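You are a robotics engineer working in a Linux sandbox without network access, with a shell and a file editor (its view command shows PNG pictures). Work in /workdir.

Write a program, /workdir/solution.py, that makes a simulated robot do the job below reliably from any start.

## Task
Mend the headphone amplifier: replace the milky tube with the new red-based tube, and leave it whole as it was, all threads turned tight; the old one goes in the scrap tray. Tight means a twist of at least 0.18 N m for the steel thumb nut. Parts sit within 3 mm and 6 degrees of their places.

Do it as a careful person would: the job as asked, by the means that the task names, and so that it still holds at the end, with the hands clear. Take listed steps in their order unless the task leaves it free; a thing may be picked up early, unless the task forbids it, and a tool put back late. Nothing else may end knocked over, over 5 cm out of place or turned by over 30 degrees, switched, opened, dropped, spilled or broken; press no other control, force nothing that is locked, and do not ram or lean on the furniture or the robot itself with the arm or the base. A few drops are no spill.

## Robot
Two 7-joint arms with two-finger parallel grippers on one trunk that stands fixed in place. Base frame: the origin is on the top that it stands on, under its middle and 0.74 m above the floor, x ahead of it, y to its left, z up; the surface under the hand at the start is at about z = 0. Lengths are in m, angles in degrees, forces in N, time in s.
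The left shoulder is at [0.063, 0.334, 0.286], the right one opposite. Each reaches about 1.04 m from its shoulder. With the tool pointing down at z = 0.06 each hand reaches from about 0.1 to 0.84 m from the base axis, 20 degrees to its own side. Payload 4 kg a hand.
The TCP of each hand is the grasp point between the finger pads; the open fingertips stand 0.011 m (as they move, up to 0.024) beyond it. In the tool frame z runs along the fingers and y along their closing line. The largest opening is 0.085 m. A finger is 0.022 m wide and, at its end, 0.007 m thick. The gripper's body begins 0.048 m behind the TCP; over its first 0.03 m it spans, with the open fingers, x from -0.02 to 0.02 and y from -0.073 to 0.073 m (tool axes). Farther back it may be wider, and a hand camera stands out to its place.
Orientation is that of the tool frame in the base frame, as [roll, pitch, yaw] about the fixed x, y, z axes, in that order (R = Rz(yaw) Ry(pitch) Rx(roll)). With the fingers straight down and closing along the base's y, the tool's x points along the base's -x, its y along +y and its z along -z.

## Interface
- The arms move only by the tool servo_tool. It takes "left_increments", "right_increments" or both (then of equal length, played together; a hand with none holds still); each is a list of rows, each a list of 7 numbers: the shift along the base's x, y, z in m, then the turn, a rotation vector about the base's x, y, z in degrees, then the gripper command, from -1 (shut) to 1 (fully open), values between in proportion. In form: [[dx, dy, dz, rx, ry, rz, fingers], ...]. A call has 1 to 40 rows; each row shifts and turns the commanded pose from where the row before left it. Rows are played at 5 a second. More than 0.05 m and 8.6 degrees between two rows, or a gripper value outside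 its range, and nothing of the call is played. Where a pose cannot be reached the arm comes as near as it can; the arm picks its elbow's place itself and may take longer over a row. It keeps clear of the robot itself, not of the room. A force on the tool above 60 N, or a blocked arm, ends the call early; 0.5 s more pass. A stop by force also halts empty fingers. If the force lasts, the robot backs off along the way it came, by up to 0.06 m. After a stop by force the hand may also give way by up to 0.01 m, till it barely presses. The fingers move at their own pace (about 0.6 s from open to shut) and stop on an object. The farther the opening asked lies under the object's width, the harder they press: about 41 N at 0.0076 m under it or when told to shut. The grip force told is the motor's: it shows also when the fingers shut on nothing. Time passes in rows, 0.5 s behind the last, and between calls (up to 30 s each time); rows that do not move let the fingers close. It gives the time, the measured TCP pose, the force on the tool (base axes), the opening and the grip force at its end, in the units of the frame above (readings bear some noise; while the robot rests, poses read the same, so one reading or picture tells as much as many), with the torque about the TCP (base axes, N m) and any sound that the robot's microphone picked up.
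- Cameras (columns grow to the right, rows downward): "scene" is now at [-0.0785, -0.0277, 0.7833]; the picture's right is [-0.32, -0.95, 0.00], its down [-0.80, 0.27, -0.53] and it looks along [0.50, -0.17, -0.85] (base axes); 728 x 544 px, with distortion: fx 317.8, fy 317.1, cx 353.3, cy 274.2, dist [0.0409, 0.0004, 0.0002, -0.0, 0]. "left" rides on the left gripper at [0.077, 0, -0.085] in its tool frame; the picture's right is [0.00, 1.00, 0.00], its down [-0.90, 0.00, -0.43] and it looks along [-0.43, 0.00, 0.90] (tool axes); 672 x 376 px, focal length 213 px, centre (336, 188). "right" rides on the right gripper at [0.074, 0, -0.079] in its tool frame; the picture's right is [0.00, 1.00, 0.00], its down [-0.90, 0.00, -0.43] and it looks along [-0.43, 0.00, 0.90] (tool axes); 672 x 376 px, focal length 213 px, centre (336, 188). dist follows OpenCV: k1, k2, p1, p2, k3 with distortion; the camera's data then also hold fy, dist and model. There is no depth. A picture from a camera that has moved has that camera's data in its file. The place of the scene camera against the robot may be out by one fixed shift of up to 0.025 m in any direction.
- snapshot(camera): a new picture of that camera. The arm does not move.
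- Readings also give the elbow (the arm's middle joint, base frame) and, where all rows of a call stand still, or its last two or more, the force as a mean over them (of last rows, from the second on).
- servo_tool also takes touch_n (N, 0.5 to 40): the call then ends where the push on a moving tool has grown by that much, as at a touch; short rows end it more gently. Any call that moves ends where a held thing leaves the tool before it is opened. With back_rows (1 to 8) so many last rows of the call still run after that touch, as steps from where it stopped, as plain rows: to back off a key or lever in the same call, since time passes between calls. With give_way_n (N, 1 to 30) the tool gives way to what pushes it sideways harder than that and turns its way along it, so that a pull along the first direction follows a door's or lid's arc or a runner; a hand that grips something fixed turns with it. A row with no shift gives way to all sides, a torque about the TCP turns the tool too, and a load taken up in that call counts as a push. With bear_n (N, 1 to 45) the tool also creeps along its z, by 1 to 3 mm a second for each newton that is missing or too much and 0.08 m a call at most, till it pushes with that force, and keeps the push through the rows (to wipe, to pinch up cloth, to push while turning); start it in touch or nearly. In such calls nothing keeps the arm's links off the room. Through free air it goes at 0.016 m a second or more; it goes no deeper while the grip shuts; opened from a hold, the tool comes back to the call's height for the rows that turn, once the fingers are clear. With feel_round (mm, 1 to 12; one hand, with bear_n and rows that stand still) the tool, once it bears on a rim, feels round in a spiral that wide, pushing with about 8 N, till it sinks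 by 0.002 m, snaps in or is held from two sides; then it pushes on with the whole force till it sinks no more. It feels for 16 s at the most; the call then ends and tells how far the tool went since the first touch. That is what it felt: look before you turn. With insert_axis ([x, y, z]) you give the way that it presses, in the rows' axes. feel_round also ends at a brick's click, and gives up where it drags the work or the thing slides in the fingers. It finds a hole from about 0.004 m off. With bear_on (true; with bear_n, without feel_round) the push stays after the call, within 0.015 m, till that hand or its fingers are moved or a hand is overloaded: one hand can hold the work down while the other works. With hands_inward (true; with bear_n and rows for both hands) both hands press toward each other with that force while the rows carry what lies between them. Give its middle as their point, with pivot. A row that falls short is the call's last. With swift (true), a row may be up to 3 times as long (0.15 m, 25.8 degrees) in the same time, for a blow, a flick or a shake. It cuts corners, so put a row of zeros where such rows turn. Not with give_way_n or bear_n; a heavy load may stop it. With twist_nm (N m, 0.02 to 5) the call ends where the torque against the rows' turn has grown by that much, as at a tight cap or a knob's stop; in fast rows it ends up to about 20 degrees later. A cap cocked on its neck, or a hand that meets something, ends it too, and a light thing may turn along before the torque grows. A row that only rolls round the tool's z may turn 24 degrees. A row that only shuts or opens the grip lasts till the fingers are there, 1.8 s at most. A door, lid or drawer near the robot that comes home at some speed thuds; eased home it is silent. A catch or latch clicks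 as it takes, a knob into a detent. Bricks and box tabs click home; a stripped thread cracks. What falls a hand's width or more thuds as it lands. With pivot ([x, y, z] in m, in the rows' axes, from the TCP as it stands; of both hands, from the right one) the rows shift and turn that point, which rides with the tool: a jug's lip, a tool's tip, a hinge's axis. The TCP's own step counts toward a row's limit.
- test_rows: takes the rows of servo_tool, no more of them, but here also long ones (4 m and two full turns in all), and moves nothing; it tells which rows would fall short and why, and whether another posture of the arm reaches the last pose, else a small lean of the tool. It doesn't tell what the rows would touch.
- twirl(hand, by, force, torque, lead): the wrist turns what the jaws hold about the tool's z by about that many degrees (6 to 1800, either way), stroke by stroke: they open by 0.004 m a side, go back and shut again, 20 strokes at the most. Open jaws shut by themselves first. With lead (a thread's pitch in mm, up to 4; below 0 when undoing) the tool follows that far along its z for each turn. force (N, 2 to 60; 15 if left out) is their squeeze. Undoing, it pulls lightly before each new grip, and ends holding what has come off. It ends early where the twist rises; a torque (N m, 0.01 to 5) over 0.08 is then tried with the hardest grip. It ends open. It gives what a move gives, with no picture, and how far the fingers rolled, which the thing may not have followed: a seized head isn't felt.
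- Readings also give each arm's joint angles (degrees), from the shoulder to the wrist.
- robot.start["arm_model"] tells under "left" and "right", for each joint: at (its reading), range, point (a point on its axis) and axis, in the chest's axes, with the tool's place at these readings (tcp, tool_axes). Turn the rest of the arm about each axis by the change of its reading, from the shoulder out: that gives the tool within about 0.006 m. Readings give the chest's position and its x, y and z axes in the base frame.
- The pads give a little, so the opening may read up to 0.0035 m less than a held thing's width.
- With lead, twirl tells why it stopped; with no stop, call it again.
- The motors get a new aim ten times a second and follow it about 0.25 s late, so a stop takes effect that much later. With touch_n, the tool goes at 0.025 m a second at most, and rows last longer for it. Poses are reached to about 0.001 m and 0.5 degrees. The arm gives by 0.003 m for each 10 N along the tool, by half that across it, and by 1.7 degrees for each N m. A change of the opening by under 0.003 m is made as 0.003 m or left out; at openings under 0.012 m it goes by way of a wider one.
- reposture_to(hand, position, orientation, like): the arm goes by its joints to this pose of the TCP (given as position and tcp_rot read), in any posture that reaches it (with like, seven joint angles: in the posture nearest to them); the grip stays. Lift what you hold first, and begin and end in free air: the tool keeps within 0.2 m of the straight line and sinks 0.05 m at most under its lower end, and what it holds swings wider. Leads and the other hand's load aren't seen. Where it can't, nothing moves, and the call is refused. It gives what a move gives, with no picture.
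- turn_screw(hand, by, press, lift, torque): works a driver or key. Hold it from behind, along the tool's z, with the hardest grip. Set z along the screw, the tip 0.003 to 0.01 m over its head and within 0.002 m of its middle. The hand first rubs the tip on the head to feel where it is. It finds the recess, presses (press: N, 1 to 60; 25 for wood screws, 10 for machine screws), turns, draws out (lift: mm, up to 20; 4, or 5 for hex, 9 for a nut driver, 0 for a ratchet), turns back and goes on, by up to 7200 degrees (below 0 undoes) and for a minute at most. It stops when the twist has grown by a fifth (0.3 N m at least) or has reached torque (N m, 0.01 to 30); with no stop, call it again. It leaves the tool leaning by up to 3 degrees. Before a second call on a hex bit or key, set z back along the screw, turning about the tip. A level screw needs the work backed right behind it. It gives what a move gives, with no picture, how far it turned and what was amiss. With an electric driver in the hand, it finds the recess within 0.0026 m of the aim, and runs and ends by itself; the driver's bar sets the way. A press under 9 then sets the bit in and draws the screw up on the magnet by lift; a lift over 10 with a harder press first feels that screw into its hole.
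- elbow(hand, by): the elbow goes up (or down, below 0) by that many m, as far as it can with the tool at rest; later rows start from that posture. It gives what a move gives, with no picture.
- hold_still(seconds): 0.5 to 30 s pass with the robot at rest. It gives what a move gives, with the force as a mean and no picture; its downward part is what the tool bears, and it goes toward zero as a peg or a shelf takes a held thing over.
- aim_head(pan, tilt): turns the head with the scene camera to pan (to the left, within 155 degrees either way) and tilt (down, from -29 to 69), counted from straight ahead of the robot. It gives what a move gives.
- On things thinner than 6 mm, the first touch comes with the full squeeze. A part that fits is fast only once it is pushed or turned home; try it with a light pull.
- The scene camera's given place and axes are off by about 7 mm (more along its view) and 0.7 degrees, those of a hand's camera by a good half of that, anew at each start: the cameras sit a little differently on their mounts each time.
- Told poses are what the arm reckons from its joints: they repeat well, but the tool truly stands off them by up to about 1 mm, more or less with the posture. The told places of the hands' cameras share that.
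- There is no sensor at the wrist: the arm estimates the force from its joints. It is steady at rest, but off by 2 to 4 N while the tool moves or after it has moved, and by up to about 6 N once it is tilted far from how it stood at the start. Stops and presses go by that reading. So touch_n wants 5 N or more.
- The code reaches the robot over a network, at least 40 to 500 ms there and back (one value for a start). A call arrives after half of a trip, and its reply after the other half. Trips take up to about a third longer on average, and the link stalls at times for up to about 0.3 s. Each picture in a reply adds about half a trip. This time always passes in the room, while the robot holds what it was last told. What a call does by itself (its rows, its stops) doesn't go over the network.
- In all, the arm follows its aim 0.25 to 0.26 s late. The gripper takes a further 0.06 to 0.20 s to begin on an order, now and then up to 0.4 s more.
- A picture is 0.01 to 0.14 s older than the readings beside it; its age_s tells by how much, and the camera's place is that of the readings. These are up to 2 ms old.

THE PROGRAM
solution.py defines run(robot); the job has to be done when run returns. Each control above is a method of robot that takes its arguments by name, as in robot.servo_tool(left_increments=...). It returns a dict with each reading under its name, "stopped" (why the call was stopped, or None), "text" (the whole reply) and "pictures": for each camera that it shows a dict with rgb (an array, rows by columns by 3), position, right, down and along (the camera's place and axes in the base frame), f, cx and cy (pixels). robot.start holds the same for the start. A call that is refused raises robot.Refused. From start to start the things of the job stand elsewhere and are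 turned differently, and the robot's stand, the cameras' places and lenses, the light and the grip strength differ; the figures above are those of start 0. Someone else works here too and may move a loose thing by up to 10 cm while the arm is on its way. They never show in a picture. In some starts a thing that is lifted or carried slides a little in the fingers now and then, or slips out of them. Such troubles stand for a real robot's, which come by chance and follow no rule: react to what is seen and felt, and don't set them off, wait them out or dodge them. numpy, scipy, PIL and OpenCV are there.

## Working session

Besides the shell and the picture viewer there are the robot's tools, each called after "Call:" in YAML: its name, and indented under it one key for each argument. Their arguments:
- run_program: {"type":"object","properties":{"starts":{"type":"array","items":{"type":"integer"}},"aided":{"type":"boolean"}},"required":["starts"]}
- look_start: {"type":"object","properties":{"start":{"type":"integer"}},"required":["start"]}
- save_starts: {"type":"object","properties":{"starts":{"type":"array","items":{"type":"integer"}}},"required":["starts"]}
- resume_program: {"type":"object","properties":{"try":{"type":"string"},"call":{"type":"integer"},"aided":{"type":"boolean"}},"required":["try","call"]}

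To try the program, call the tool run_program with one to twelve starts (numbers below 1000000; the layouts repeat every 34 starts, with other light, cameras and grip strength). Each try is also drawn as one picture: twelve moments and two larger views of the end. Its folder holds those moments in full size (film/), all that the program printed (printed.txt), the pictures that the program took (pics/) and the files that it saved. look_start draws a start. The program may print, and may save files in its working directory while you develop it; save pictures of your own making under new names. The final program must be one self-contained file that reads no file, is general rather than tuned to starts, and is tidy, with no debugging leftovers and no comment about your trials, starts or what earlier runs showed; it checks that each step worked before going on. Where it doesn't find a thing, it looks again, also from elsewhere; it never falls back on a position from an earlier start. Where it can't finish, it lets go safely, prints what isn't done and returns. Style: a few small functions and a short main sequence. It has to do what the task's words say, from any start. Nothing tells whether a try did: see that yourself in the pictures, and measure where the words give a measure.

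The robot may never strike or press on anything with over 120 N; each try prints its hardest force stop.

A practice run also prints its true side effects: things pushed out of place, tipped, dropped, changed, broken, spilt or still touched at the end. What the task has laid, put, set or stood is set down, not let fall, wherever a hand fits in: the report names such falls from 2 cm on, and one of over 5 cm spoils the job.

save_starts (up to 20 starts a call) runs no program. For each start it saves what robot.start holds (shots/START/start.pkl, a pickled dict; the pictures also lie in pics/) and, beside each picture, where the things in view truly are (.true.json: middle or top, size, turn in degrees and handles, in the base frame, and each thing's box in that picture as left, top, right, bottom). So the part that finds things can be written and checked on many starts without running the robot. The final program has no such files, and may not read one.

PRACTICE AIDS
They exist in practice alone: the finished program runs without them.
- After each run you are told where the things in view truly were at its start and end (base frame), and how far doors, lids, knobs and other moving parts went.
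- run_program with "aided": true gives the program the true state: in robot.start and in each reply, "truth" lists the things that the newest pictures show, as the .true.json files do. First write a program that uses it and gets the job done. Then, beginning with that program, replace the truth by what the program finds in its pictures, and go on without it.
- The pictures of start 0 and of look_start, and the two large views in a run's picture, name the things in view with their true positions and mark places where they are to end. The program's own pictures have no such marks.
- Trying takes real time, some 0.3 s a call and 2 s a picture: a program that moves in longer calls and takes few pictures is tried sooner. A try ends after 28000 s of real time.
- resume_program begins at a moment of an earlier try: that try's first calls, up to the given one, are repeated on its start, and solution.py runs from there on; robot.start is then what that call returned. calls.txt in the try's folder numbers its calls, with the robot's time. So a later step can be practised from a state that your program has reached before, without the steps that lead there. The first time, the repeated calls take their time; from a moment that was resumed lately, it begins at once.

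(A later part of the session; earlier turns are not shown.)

```bash
cd /workdir && wc -l src/*.py && cat src/a_head.py src/b_parts.py src/c_vision.py
```

```text
   68 src/a_head.py
   83 src/b_parts.py
  179 src/c_vision.py
  139 src/d_arm.py
  189 src/e_bench.py
  167 src/f_finding.py
  272 src/g_handling.py
   94 src/h_main.py
   33 src/x_collect.py
  122 src/x_debug.py
 1346 total
"""Mend the headphone amplifier: swap its milky tube for the new red-based one.

Poses are 4 x 4 matrices, lengths are metres and angles are degrees. The amplifier's
frame lies on the table under the middle socket, x along the cage, y to the rear.
"""
from contextlib import suppress
from copy import copy
from dataclasses import dataclass
from itertools import chain, islice, product
from operator import itemgetter

import cv2
import numpy as np
from scipy.optimize import differential_evolution
from scipy.spatial.transform import Rotation

inv, norm, last = np.linalg.inv, np.linalg.norm, itemgetter(-1)


class Trouble(Exception):
    """A step did not work."""


# ---------------------------------------------------------------- poses

def pose(x=0.0, y=0.0, z=0.0, yaw=0.0, pitch=0.0, roll=0.0):
    frame = np.eye(4)
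    if yaw or pitch or roll:
        frame[:3, :3] = Rotation.from_euler("xyz", [roll, pitch, yaw], degrees=True).as_matrix()
    frame[:3, 3] = x, y, z
    return frame


def moved(frame, shift=(0, 0, 0), turn=(0, 0, 0)):
    """The frame shifted along, and turned about, the base's axes."""
    frame = frame.copy()
    frame[:3, :3] = cv2.Rodrigues(np.radians(turn))[0] @ frame[:3, :3]
    frame[:3, 3] += shift
    return frame


def raised(frame, by):
    return moved(frame, (0, 0, by))


def step_between(a, b):
    """The shift and the turn that take frame a to frame b."""
    return b[:3, 3] - a[:3, 3], Rotation.from_matrix(b[:3, :3] @ a[:3, :3].T).as_rotvec(degrees=True)


def placed(frame, points):
    return points @ frame[:3, :3].T + frame[:3, 3]


def wrapped(angle):
    return (angle + 180) % 360 - 180


def heading(vector):
    return np.degrees(np.arctan2(vector[1], vector[0]))


def downward(x=0.0, y=0.0, z=0.0, yaw=0.0, pitch=0.0, roll=0.0):
    """A tool pose with the fingers down and the camera on the side of yaw.

    Pitch leans the hand toward its camera, roll along the fingers' closing line.
    """
    return pose(x, y, z, yaw, pitch, roll) @ np.diag([1.0, -1, -1, 1])


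# ---------------------------------------------------------------- what things look like

def ring(radius, *heights, x=0.0, y=0.0):
    angles = np.radians(np.arange(0, 360, 10))
    return np.array([[x + radius * np.cos(a), y + radius * np.sin(a), z] for z in heights for a in angles])


def block(length, width, *heights, x=0.0, y=0.0):
    return np.array([[x + i * length / 2, y + j * width / 2, z] for z in heights for i in (-1, 1) for j in (-1, 1)])


def rounded(corners, radius):
    ball = np.vstack([ring(np.cos(a), np.sin(a))[::3] for a in np.radians(np.arange(-90, 91, 30))])
    inner = corners - radius * np.sign(corners - corners.mean(0))
    return (inner[:, None] + radius * ball).reshape(-1, 3)


def bright(rgb):
    return rgb.mean(-1)


def dark(rgb):
    return -rgb.mean(-1)


def red(rgb):
    return 0.5 * np.maximum(rgb[..., 0] - 2 * rgb[..., 1] + rgb[..., 1:].min(-1), 0)


def not_red(rgb):
    return -red(rgb)


def blue(rgb):
    return 0.5 * (rgb[..., 2] - rgb[..., 0])


def orange(rgb):
    return 0.25 * (rgb[..., 0] - rgb[..., 2])


ANY = None
POST, BOARD_TOP, GREY_RING = 0.072, 0.010, (0.248, -0.013)

NUTS_ON = [(ring(0.0126, 0.166, x=x), bright) for x in (-POST, POST)]
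CAGE_ON = [(block(0.178, 0.056, 0.151), ANY), (block(0.178, 0.056, 0.059, 0.151), dark)]
CHASSIS = [(rounded(block(0.0695, 0.0473, 0.05, 0.115, x=x, y=0.0784), 0.006), dark) for x in (-0.05, 0.05)] + [
    (rounded(block(0.22, 0.1483, 0.01, 0.0598, y=0.033), 0.003), bright)]
MAT = [(block(0.5705, 0.26, BOARD_TOP, y=0.077), dark)]
TRAY = [(rounded(block(0.13, 0.10, 0.0, 0.025), 0.005), orange)]
NUT = [(ring(0.0032, 0.015), dark), (ring(0.0126, 0.015), bright)]
CAGE = [(block(0.178, 0.056, 0.092), ANY), (block(0.178, 0.056, 0, 0.092), ANY)]
BAR = [(block(0.162, 0.018, 0, 0.008), blue)]
SHIELD = [(ring(0.0085, 0.076), ANY), (ring(0.019, 0.076), ANY), (ring(0.019, 0, 0.076), ANY)]
DOME = np.vstack([ring(0.0128, 0.058, 0.062), ring(0.007, 0.071)])
TUBE = [(DOME, ANY), (ring(0.014, 0.009, 0.028), red)]
LYING_TUBE = [(ring(0.014, 0.028), not_red), TUBE[1]]
FITTINGS = [(DOME + [x, 0, 0.06], ANY) for x in (-0.042, 0.042)] + [(ring(0.004, 0.06, 0.159, x=x), ANY) for x in (-POST, POST)]


def fingertip(opening):
    return 0.0245 - 1.85 * opening**2


def fingers(opening):
    """The corners of both fingers, and of the palm, in the tool frame."""
    tip, pad = fingertip(opening), opening / 2
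    finger = np.vstack([block(0.023, 0.009, tip, tip - 0.04, y=pad + 0.0045),
                        block(0.026, 0.02, tip - 0.05, y=pad + 0.02),
                        block(0.04, 0.055, -0.075, y=0.045)])
    return [finger, finger * [1, -1, 1], block(0.04, 0.06, -0.06, -0.075)]


def hand_balls(opening):
    """Balls (x, y, z, radius) that cover the hand and the wrist, in the tool frame."""
    tip, pad = fingertip(opening), opening / 2
    half = [(*corner, 0) for corner in block(0.022, 0.007, tip, tip - 0.015, y=pad + 0.0035)] + [
        (0, pad + 0.01, tip - 0.033, 0.015), (0, pad + 0.018, tip - 0.051, 0.018), (0, 0.05, -0.075, 0.025),
        (0.08, 0, -0.09, 0.03), (-0.045, 0, -0.085, 0.02), (0.052, 0.025, -0.155, 0.028),
        (0, 0, -0.11, 0.045), (0, 0, -0.17, 0.06), (0, 0, -0.24, 0.06), (0, 0, -0.31, 0.06)]
    return np.vstack([half, np.multiply(half, [1, -1, 1, 1])])


# ---------------------------------------------------------------- seeing

NEAR, FAR = (6, 4, 3, 2, 1.5, 1.5), (10, 8, 6, 4, 3, 2, 1.5, 1.5)


class View:
    """A picture, its camera, and a mask of the pixels in which something else is in the way."""

    def __init__(self, picture, mount=np.eye(4)):
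        self.told = pose(*picture["position"])
        self.told[:3, :3] = Rotation.from_matrix(np.transpose([picture[k] for k in ("right", "down", "along")])).as_matrix()
        self.mount = mount
        self.focal = np.array([picture["f"], picture.get("fy", picture["f"])])
        self.centre = np.array([picture["cx"], picture["cy"]])
        self.bend = picture.get("dist", (0, 0))[:2]
        self.rgb = cv2.GaussianBlur(np.float32(picture["rgb"]), (0, 0), 0.7)
        self.hidden = np.ones(self.rgb.shape[:2], np.uint8)
        self.hidden[3:-3, 3:-3] = 0
        self.busy = 0 * self.hidden

    @property
    def eye(self):
        return (self.told @ self.mount)[:3, 3]

    def pixels(self, points, nudge=np.eye(4)):
        seen = placed(inv(self.told @ self.mount @ nudge), points)
        flat = seen[..., :2] / np.maximum(seen[..., 2:], 0.01)
        square = (flat**2).sum(-1, keepdims=True)
        return np.float32(flat * (1 + self.bend[0] * square + self.bend[1] * square**2) * self.focal + self.centre)

    def plan(self, centre, height, cells, cell):
        """The plane at this height as seen from above, and where it is in plain view."""
        grid = np.mgrid[-cells:cells + 1, -cells:cells + 1].T * cell + centre[:2]
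        pixels = self.pixels(np.dstack([grid, np.full(grid.shape[:2], height)]))
        return sampled(self.rgb, pixels), sampled(self.hidden, pixels) == 0

    def hull(self, points):
        """A mask of the pixels that a convex body covers."""
        mask, hull = 0 * self.hidden, cv2.convexHull(self.pixels(points).clip(-1e4, 1e4).round().astype(np.int32))
        return cv2.polylines(cv2.fillConvexPoly(mask, hull, 1), [hull], True, 1, 4)

    def without(self, *bodies):
        view = copy(self)
        view.hidden = np.max([self.hidden, *map(self.hull, bodies)], 0)
        return view


def sampled(image, pixels):
    return cv2.remap(image, np.float32(pixels), None, cv2.INTER_LINEAR, borderMode=cv2.BORDER_REPLICATE)


def outline(corners, flat, spacing):
    """Points spaced along the outline of a convex body whose corners appear at flat, and its outward normals there."""
    first = cv2.convexHull(np.float32(flat), returnPoints=False)[:, 0]
    second = np.roll(first, -1)
    sides = flat[second] - flat[first]
    ends = np.r_[0, norm(sides, axis=1).cumsum()]
    count = int(np.clip(ends[-1] / spacing, 12, 200))
    side, share = divmod(np.interp((np.arange(count) + 0.5) * ends[-1] / count, ends, np.arange(len(ends))), 1)
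    side, share = side.astype(int), share[:, None]
    normals = sides[side, ::-1] * [1, -1]
    return corners[first[side]] * (1 - share) + corners[second[side]] * share, normals / norm(normals, axis=1)[:, None]


def edges(view, shapes, frame, reach):
    """Looks, up to reach pixels away, for the edges of the shapes, of which each hides those after it.

    Returns for each visible outline point its place in the frame, its normal, the pixel of the
    nearest strong edge and how clear that edge is, from 0 to 1.
    """
    mask, steps, found = view.hidden.copy(), np.arange(-reach - 1, reach + 1.1, 0.5), []
    for corners, tone in shapes:
        if np.ptp(corners[:, 2]) == 0 and placed(inv(frame), view.eye)[2] < corners[0, 2]:
            continue
        points, normals = outline(corners, view.pixels(placed(frame, corners)), 3)
        pixels = view.pixels(placed(frame, points))
        visible = sampled(mask, pixels[None])[0] == 0
        mask |= view.hull(placed(frame, corners))
        line = pixels[:, None] + steps[:, None] * normals[:, None]
        before, after = (sampled(view.rgb, line + sign * normals[:, None, ::-1] * [1, -1]) for sign in (-1, 1))
        if tone:
            before, after = tone(before), tone(after)
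        rise, drift = -np.gradient(before + after, axis=1), (after - before) / 2
        if not tone:
            rise, drift = norm(rise, axis=2) / 1.7, norm(drift, axis=2) / 1.7
        rows, peak = np.arange(len(points)), 1 + (rise * np.exp(-(steps / (reach + 1))**2))[:, 1:-1].argmax(1)
        low, top, high = (rise[rows, peak + k] for k in (-1, 0, 1))
        offset = steps[peak] + np.clip((high - low) / np.maximum(4 * (2 * top - low - high), 1e-6), -0.5, 0.5)
        clear = np.maximum(top, 0)**2 / (top**2 + 4 * drift[rows, peak]**2 + 4)
        found.append(np.c_[points, normals, pixels + offset[:, None] * normals, clear][visible])
    return np.hsplit(np.vstack(found), [3, 5, 7])


def nudge(values):
    return pose(*values[:3], *values[:2:-1])


def fit(views, shapes, frame, slack, mount_slack=(0,) * 6, reaches=NEAR):
    """Fits the outlines to the pictures' edges.

    The slack tells how far the frame may be off along and about its x, y and z. Returns the
    frame, the correction of the camera's mount and the share of the outlines that was seen.
    """
    scale, state = np.r_[slack, mount_slack], np.zeros(12)

    def errors(state):
        now, mount = frame @ nudge((state * scale)[:6]), nudge((state * scale)[6:])
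        return np.concatenate([((view.pixels(placed(now, points), mount) - pixels) * normals).sum(1)
                               for view, (points, normals, pixels, _) in zip(views, found)])

    mounts = [view.mount for view in views]
    for reach in reaches:
        for view, mount in zip(views, mounts):
            view.mount = mount @ nudge((state * scale)[6:])
        found = [edges(view, shapes, frame @ nudge((state * scale)[:6]), reach) for view in views]
        for view, mount in zip(views, mounts):
            view.mount = mount
        clear = np.vstack([item[3] for item in found])[:, 0]
        error = errors(state)
        slopes = np.transpose([(errors(state + 0.01 * unit) - error) / 0.01 if size else 0 * error for unit, size in zip(np.eye(12), scale)])
        for _ in range(4):
            weight = clear / (1 + (3 * error / reach)**2)**2
            step = -np.linalg.solve(slopes.T * weight @ slopes + np.eye(12), slopes.T * weight @ error + state)
            state, error = state + step, error + slopes @ step
    support = (clear / (1 + error**4)).sum() / (len(clear) + 5)
    return frame @ nudge((state * scale)[:6]), nudge((state * scale)[6:]), support


def search(view, shapes, frame, radius, turns=(0,), cell=0.0015, count=4):
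    """The likeliest frames within radius of the given one, turned about the vertical by one of turns."""
    bodies = [placed(frame, corners) - [*frame[:2, 3], 0] for corners, _ in shapes]
    inner, border = int(radius / cell), int(max(norm(body[:, :2], axis=1).max() for body in bodies) / cell) + 2
    size, scores = 2 * inner + 1, np.zeros((len(turns), 2 * inner + 1, 2 * inner + 1), np.float32)
    for body, (_, tone) in zip(bodies, shapes):
        points, normals = outline(body, body[:, :2] / (1 - body[:, 2:]), 4 * cell)
        plan, visible = view.plan(frame[:3, 3], points[:, 2].mean(), inner + border, cell)
        plan = cv2.GaussianBlur((tone or bright)(plan), (0, 0), 1)
        fall = -np.gradient(plan, axis=1) - 1j * np.gradient(plan, axis=0)
        power = 1 if tone else 2
        fall = np.complex64((fall / np.hypot(abs(fall), 2 / power**2))**power * visible)
        for score, turn in zip(scores, np.exp(1j * np.radians(turns))):
            for place, normal in zip(points[:, :2] @ [1, 1j] * turn / cell, normals @ [1, 1j] * turn):
                column, row = border + round(place.real), border + round(place.imag)
                score += (fall[row:row + size, column:column + size] * np.complex64(normal.conjugate()**power)).real
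    frames = []
    for _ in range(count):
        turn, row, column = np.unravel_index(scores.argmax(), scores.shape)
        frames.append(moved(frame, ((column - inner) * cell, (row - inner) * cell, 0), (0, 0, turns[turn])))
        scores[max(turn - 3, 0):turn + 4, max(row - 6, 0):row + 7, max(column - 6, 0):column + 7] = -np.inf
    return frames


def redness(rgb):
    return np.clip(red(rgb) / (bright(rgb) + 10) / 0.4 - 0.2, 0, 1)


def red_patches(view, centre, radius, height):
    """The middles of the red patches that are about as large as the base of a tube."""
    cells, cell = int(radius / 0.001), 0.001
    plan, visible = view.plan(centre, height, cells, cell)
    mask = cv2.morphologyEx(np.uint8((redness(plan) > 0.55) & visible), cv2.MORPH_CLOSE, np.ones((5, 5)))
    for contour in cv2.findContours(mask, cv2.RETR_EXTERNAL, cv2.CHAIN_APPROX_NONE)[0]:
        sides, area = cv2.minAreaRect(contour)[1], cv2.moments(contour)
        if 7 < min(sides) < 42 and 20 < max(sides) < 95 and area["m00"] > 80:
            yield np.r_[centre[:2] + (np.array([area["m10"], area["m01"]]) / area["m00"] - cells) * cell, height]


def tube_match(view, patch, yaw, pitch):
    """Where the base's middle is if a tube turned this way makes the red patch, how red its base is and how glassy its bulb."""
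    frame, side = pose(*patch, yaw, pitch), ring(0.014, *np.linspace(-0.0095, 0.0095, 9))
    facing = np.maximum((side * [1, 1, 0]) @ frame[:3, :3].T @ (view.eye - patch), 1e-12)
    rays = placed(frame, side) - view.eye
    frame[:3, 3] += patch - view.eye - np.average(rays * (patch[2] - view.eye[2]) / rays[:, 2:], 0, facing)
    base = np.average(redness(sampled(view.rgb, view.pixels(placed(frame, side))[None]))[0], 0, facing)
    glass = view.pixels(placed(frame, np.mgrid[0:1, -0.012:0.0121:0.002, 0.02:0.051:0.002][:, 0].T))
    steps = abs(np.diff(np.log(bright(sampled(view.rgb, glass)) + 10), axis=1)) * (sampled(view.hidden | view.busy, glass) == 0)[:, 1:]
    return frame[:3, 3], base, 10 * np.minimum(steps, 0.1).mean()
```

```bash
cd /workdir && cat src/d_arm.py src/e_bench.py
```

```text
# ---------------------------------------------------------------- arms

UPPER_ARM, FOREARM, HAND = 0.4208, 0.3144, 0.3095
WIDEST = 0.085


class Arm:
    """One arm: its last readings, its camera's correction, its load and the TCP's pose in the load's frame."""

    def __init__(self, robot, side):
        self.robot, self.side = robot, side
        self.sign = 1 if side == "left" else -1
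        self.shoulder = np.array([0.06, 0.33 * self.sign, 0]) + robot.start["chest position"]
        self.rest = downward(0.12, 0.66 * self.sign, 0.36, 80 * self.sign)
        self.reply, self.opening, self.mount = robot.start, WIDEST, np.eye(4)
        self.load = self.hold = None

    def reading(self, name):
        return np.array(self.reply[f"{self.side}_{name}"], float)

    @property
    def tcp(self):
        return pose(*self.reading("position"), *self.reading("tcp_rot")[::-1])

    @property
    def carried(self):
        return self.tcp @ inv(self.hold)

    def height(self, goal):
        """How far the load is above the goal."""
        return self.carried[2, 3] - goal[2, 3]

    def look(self):
        view = View(self.robot.snapshot(camera=self.side)["pictures"][self.side], self.mount)
        return view.without(*(placed(self.tcp, corners) for corners in fingers(self.reading("grip_width"))))

    def facing(self, point):
        """The hand's yaw over this point at which the wrist is in the middle of its range."""
        return heading(point - self.shoulder)

    def joints(self, tcp):
        """The joint angles for a pose with the elbow up; not a number where the arm is too long or short."""
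        wrist = tcp[:3, 3] - HAND * tcp[:3, 2] - self.shoulder
        span = norm(wrist)
        if not 0.24 < span < 0.731:
            return np.full(7, np.nan)
        lift = np.arccos(wrist[2] / span) - np.arccos((UPPER_ARM**2 + span**2 - FOREARM**2) / (2 * UPPER_ARM * span))
        bend = np.arccos((span**2 - UPPER_ARM**2 - FOREARM**2) / (2 * UPPER_ARM * FOREARM))
        lift, bend, swing = np.degrees(lift), np.degrees(bend), heading(wrist)
        hand = inv(pose(yaw=swing, pitch=lift + bend)) @ tcp @ np.diag([-1, -1, 1, 1])
        twist, tilt, roll = Rotation.from_matrix(hand[:3, :3]).as_euler("ZYZ", degrees=True)
        return np.array([-self.sign * swing, lift, 0, bend, self.sign * twist, tilt, self.sign * roll])

    def strain(self, *poses):
        """How near the poses bring the elbow or the wrist to the end of its range, which is at 1."""
        angles = np.array([self.joints(tcp)[3:] for tcp in poses])
        return np.nan_to_num(abs(angles - [75, 0, 60, 0]) / [70, 130, 57, 175], nan=2).max()

    def line(self, start, end, step=0.04):
        """Poses along a straight line, rolled the way round that the wrist's range allows."""
        axis = np.cross(start[:3, 2], end[:3, 2])
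        lean = axis / max(norm(axis), 1e-9) * np.degrees(np.arctan2(norm(axis), start[:3, 2] @ end[:3, 2]))
        shift = end[:3, 3] - start[:3, 3]
        unrolled = moved(start, shift, lean)
        roll = heading(unrolled[:3, :3].T @ end[:3, 0])
        first, second = self.joints(start), self.joints(unrolled)
        if np.isfinite(first + second).all():
            wrist = self.sign * (first[6] + wrapped(second[6] - first[6])) + roll
            roll += wrapped(wrist) - wrist
        count = int(np.ceil(max(norm(shift) / step, np.hypot(norm(lean), roll) / 8, 1)))
        return [moved(start, shift * t, lean * t) @ pose(yaw=roll * t) for t in np.arange(1, count + 1) / count]

    def rows(self, poses):
        rows, aim = [], self.tcp
        for target in poses:
            shift, turn = step_between(aim, target)
            rows.append([*shift.round(4), *turn.round(1)])
            aim = moved(aim, rows[-1][:3], rows[-1][3:])
        return rows

    def increments(self, rows):
        return {f"{self.side}_increments": [[*map(float, row), 2 * self.opening / WIDEST - 1] for row in rows]}

    def can_follow(self, corners):
        """Asks the robot whether straight lines through these poses are within reach and clear of itself."""
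        poses = []
        for start, end in zip([self.tcp, *corners], corners):
            poses += self.line(start, end)[::-1][::6][::-1]
        return "every row is in reach" in self.robot.test_rows(**self.increments(self.rows(poses)))["text"]

    def play(self, rows, **options):
        """Plays the rows. Returns True if the touch or twist that was asked for ended them."""
        for first in range(0, len(rows), 40):
            self.reply = self.robot.servo_tool(**self.increments(rows[first:first + 40]), **options)
            stopped = self.reply["stopped"] or ""
            if self.load and ("left the tool" in stopped or self.reading("grip_width") < self.load.size[1] - 0.005):
                part, self.load = self.load, None
                part.frame, part.seated = pose(*self.carried[:2, 3], 0, heading(self.carried[:3, 0])), False
                raise Trouble(f"the {part.name} slipped out of the fingers")
            if "asked" in stopped:
                return True
            if stopped or "out of reach" in self.reply["text"]:
                raise Trouble(stopped or f"the {self.side} arm fell short")
        return False

    def move(self, target, step=0.04, **options):
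        return self.play(self.rows(self.line(self.tcp, target, step)), **options)

    def settle(self, target):
        """Moves, and corrects what the arm's servo leaves over."""
        for _ in range(4):
            shift, turn = step_between(self.tcp, target)
            if norm(shift * [1, 1, 0.4]) < 0.0006 and norm(turn) < 0.8:
                break
            share = 0.7 if norm(shift) < 0.002 and norm(turn) < 2 else 1
            self.move(moved(self.tcp, shift * share, turn * share), 0.02)

    def grip(self, opening):
        """Sets the fingers' opening, and returns the width between them."""
        self.opening = opening
        self.play([[0] * 6])
        return float(self.reading("grip_width"))

    def roll(self, by, rise=0.0, opening=None, **options):
        """Rolls the hand about the vertical, after setting the fingers' opening if one is given."""
        count, pause = int(abs(by) / 22.6) + 1, opening not in (None, self.opening)
        self.opening = opening if pause else self.opening
        return self.play([[0] * 6] * pause + [[0, 0, round(rise / count, 4), 0, 0, by / count]] * count, **options)

    def raise_elbow(self):
        if abs(self.reading("joint angles")[2]) > 30:
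            self.reply = self.robot.elbow(hand=self.side, by=0.3)

    def reposture(self, target):
        angles = Rotation.from_matrix(target[:3, :3]).as_euler("xyz", degrees=True).tolist()
        self.reply = self.robot.reposture_to(hand=self.side, position=target[:3, 3].tolist(),
                                             orientation=angles, like=self.joints(target).tolist())


# ---------------------------------------------------------------- the bench

@dataclass(eq=False)
class Part:
    """A thing on the bench. Its frame lies in the middle of its foot."""

    name: str
    shapes: list
    size: tuple
    grip: float = 0.0
    seat: np.ndarray = None
    entry: float = 0.0
    frame: np.ndarray = None
    seated: bool = False
    walls: tuple = ()

    @property
    def round(self):
        return self.size[0] == self.size[1]

    @property
    def upright(self):
        return self.frame[2, 2] > 0.8

    @property
    def open(self):
        return self.size[1] + 0.018

    @property
    def shut(self):
        return self.size[1] - 0.008

    @property
    def turns(self):
        """The turns about its own axis that leave it as it is."""
        return [pose(yaw=yaw) for yaw in (0, 180, 90, -90, 30, -30, 60, -60, 120, -120, 150, -150)[:12 if self.round else 2]]

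    def box(self):
        return placed(self.frame, block(*self.size[:2], 0, self.size[2]))

    def balls(self, frame):
        """Points all over the part's box, as balls without a radius."""
        length, width, height = self.size
        points = np.vstack([block(length * k, width, 0, height) for k in (0.2, 0.6, 1)])
        return np.c_[placed(frame, points), np.zeros(len(points))]


def boxes(frame, *entries):
    return [(frame @ pose(x, y), size) for x, y, *size in entries]


def gap(balls, solids):
    """The least distance between the balls and the boxes."""
    frames, sizes = inv([frame for frame, _ in solids]), np.array([size for _, size in solids])[..., None]
    local = frames[:, :3, :3] @ balls[:, :3].T + frames[:, :3, 3:]
    beyond = abs(local - sizes * [[0], [0], [0.5]]) - sizes / 2 - [[0.003], [0.003], [0]]
    return (norm(np.maximum(beyond, 0), axis=1) + np.minimum(beyond.max(1), 0) - balls[:, 3]).min()


class Bench:
    """Where everything is, as far as it has been seen, and the ways that keep clear of it."""

    def __init__(self, robot):
        self.robot = robot
        self.arms = [Arm(robot, side) for side in ("left", "right")]
        self.arm = self.busy = self.board = None
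        self.body = boxes(pose(), (-0.04, 0, 0.14, 0.05, 0.12), (-0.08, 0, 0.12, 0.05, 0.8)) + [
            (pose(*arm.shoulder[:2], 0, yaw), (0.106, 0.04, 0.6)) for arm in self.arms for yaw in (0, 45, 90, 135)]
        self.amp = Part("amplifier", CHASSIS, (0.22, 0.148, 0.06))
        self.tray = Part("scrap tray", TRAY, (0.13, 0.10, 0.025), walls=(
            (-0.063, 0, 0.004, 0.1, 0.025), (0.063, 0, 0.004, 0.1, 0.025), (0, -0.048, 0.13, 0.004, 0.025), (0, 0.048, 0.13, 0.004, 0.025)))
        self.nuts = [Part(f"{side} thumb nut", NUT, (0.026, 0.026, 0.015), 0.026, pose(x, 0, 0.151), seated=True)
                     for side, x in (("left", -POST), ("right", POST))]
        self.cage = Part("cage", CAGE, (0.178, 0.056, 0.092), 0.086, pose(z=0.059), 0.011, seated=True)
        self.bar = Part("retainer bar", BAR, (0.162, 0.018, 0.008), 0.025, pose(z=0.138), 0.021, seated=True)
        self.shield = Part("shield", SHIELD, (0.038, 0.038, 0.076), 0.073, pose(z=0.059), 0.028, seated=True)
        self.old = Part("milky tube", TUBE, (0.026, 0.026, 0.071), 0.062, pose(z=0.060), seated=True)
        self.new = Part("new tube", TUBE, (0.026, 0.026, 0.071), 0.062, pose(z=0.060), 0.008)
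        self.parts = [self.tray, *self.nuts, self.cage, self.bar, self.shield, self.old, self.new]
        self.cage_spot, self.clutter = None, []

    @property
    def helper(self):
        return self.arms[self.arm is self.arms[0]]

    def lay_out(self, frame):
        """Puts the board round the amplifier, and the tray where to begin looking for it."""
        self.board, self.tray.frame = frame, frame @ pose(-0.218, -0.008, BOARD_TOP)
        self.update(self.amp, frame)

    def update(self, part, frame):
        part.frame = frame
        for other in self.parts:
            if other.seated:
                other.frame = self.amp.frame @ other.seat

    def shapes(self, part):
        """What the part looks like; the amplifier with all that sits on it."""
        if part is not self.amp:
            return part.shapes
        return [(placed(other.seat, corners), tone) for other in self.parts if other.seated
                for corners, tone in other.shapes] + FITTINGS + CHASSIS

    def floor(self, points, part=None):
        """The height of the table, board, tray, chassis or transformers under the points, or of the part's seat."""
        levels = [(self.board, 0.077, (0.29, 0.135), BOARD_TOP), (self.tray.frame, 0, (0.06, 0.045), 0.014),
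                  (self.amp.frame, 0.033, (0.11, 0.074), 0.06), (self.amp.frame, 0.078, (0.085, 0.024), 0.115)]
        if part is not None:
            levels.append((self.amp.frame, 0, (0.089, 0.028), part.seat[2, 3]))
        return np.max([top * (abs(placed(inv(frame), points)[..., :2] - [0, y]) < half).all(-1) for frame, y, half, top in levels], 0)

    def things(self, *ignored):
        """Boxes round the parts, the output tubes, the posts, the grey ring, the chassis and the transformers."""
        solids = [solid for part in self.parts if part.frame is not None and part not in ignored
                  for solid in boxes(part.frame, *part.walls or [(0, 0, *part.size)])]
        solids += boxes(self.amp.frame, *[(x, 0, 0.03, 0.03, 0.131) for x in (-0.042, 0.042)],
                        *[(x, 0, 0.01, 0.01, 0.159) for x in (-POST, POST)])
        solids += boxes(self.amp.frame, (0, 0.033, *self.amp.size), (0, 0.078, 0.17, 0.047, 0.114))
        return solids + boxes(self.board, (*GREY_RING, 0.044, 0.044, 0.022))

    def solids(self, *ignored):
        """The things, the robot, the board and the space behind it where the leaflet stands."""
        return self.things(*ignored) + self.body + boxes(self.board, (0, 0.077, 0.575, 0.265, BOARD_TOP), (0.35, 0.4, 0.55, 0.3, 0.27))

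    def room(self, arm, tcp, opening, solids):
        """How much room the hand has at this pose; less than none if the arm does not reach it."""
        balls = hand_balls(opening)
        balls[:, :3] = placed(tcp, balls[:, :3])
        return min((balls[:, 2] - balls[:, 3]).min(), gap(balls, solids), 0.1 * (0.995 - arm.strain(tcp)))

    def fits(self, arm, tcp, opening, *ignored):
        return arm.strain(tcp) < 0.98 and self.room(arm, tcp, opening, self.solids(*ignored)) > 0.0015

    def route(self, arm, start, end, load=None, hold=None):
        """The corners of a free way up, across and down; None if there is none."""
        high, solids = max(0.22, 0.195 + load.grip if load else 0), self.solids(load)
        stops = [downward(*frame[:2, 3], high, arm.facing(frame[:3, 3])) for frame in (start, self.amp.frame, end)]
        hubs = [moved(tcp, stops[1][:3, 3] - tcp[:3, 3]) for tcp in (start, end)]
        for via, height in product(([], stops[1:2], hubs[:1], hubs[1:], hubs, stops[::2], stops), (high, 0.13)):
            up, over = (raised(tcp, max(height - tcp[2, 3], 0)) for tcp in (start, end))
            corners = [up, *via, over]
            poses = (tcp for a, b in zip(corners, corners[1:]) for tcp in arm.line(a, b)[::-1])
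            if (start[2, 3] > height or arm.strain(up) < 0.98) and arm.strain(over, *via) < 0.98 and all(
                    self.room(arm, tcp, 0.044, solids) > 0.001 and (not load or gap(load.balls(tcp @ inv(hold)), solids) > 0.003)
                    for tcp in poses):
                return [*corners, end]
        return None

    def travel(self, arm, end):
        corners = self.route(arm, arm.tcp, end, arm.load, arm.hold)
        if corners is None:
            raise Trouble(f"the {arm.side} hand has no free way")
        for corner in corners:
            shift, turn = step_between(arm.tcp, corner)
            if norm(shift) > 0.003 or norm(turn) > 1:
                arm.move(corner, 0.02 if arm.load else 0.04)
            if corner is corners[0]:
                arm.raise_elbow()

    def ready(self, arm):
        """A pose high over the table, between the arm's shoulder and the amplifier."""
        yaw = arm.facing(self.amp.frame[:3, 3])
        return pose(*arm.shoulder[:2], 0.34, yaw) @ downward(0.38)

    def use(self, arm):
        """Gives the table to this arm, or to none, and sends the others to their rest."""
        if self.busy not in (arm, None):
            self.travel(self.busy, self.ready(self.busy))
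            self.busy.reposture(self.busy.rest)
        if arm not in (self.busy, None):
            arm.reposture(self.ready(arm))
        self.busy = arm

    def free_spots(self, part):
        """Frames with room round the part, the handiest first. The flat bar is easiest to take from the transformers."""
        taken, spots = self.things(part) + self.clutter + [(self.tray.frame, self.tray.size)], []
        if self.cage_spot is not None and part in self.nuts:
            taken.append((self.cage_spot, self.cage.size))
        for x, y, yaw in product(np.arange(-0.26, 0.27, 0.015), np.arange(-0.02, 0.2, 0.015), [0] if part.round else [0, 90]):
            spot = self.board @ pose(x, y, BOARD_TOP, yaw)
            away = norm((spot[:3, 3] - self.arm.shoulder)[:2])
            if 0.25 < away < 0.66 and (abs(part.balls(inv(self.board) @ spot)[:, :2] - [0, 0.077]) < [0.28, 0.125]).all():
                room = gap(part.balls(spot), taken)
                if room > 0.008:
                    spots.append((spot, abs(away - 0.37) + 20 * max(0.02 - room, 0)))
        shelf = self.amp.frame @ pose(0, 0.078, 0.115)
        return [shelf] * bool(part is self.bar and gap(part.balls(shelf), taken) > 0) + [spot for spot, _ in sorted(spots, key=last)]
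```

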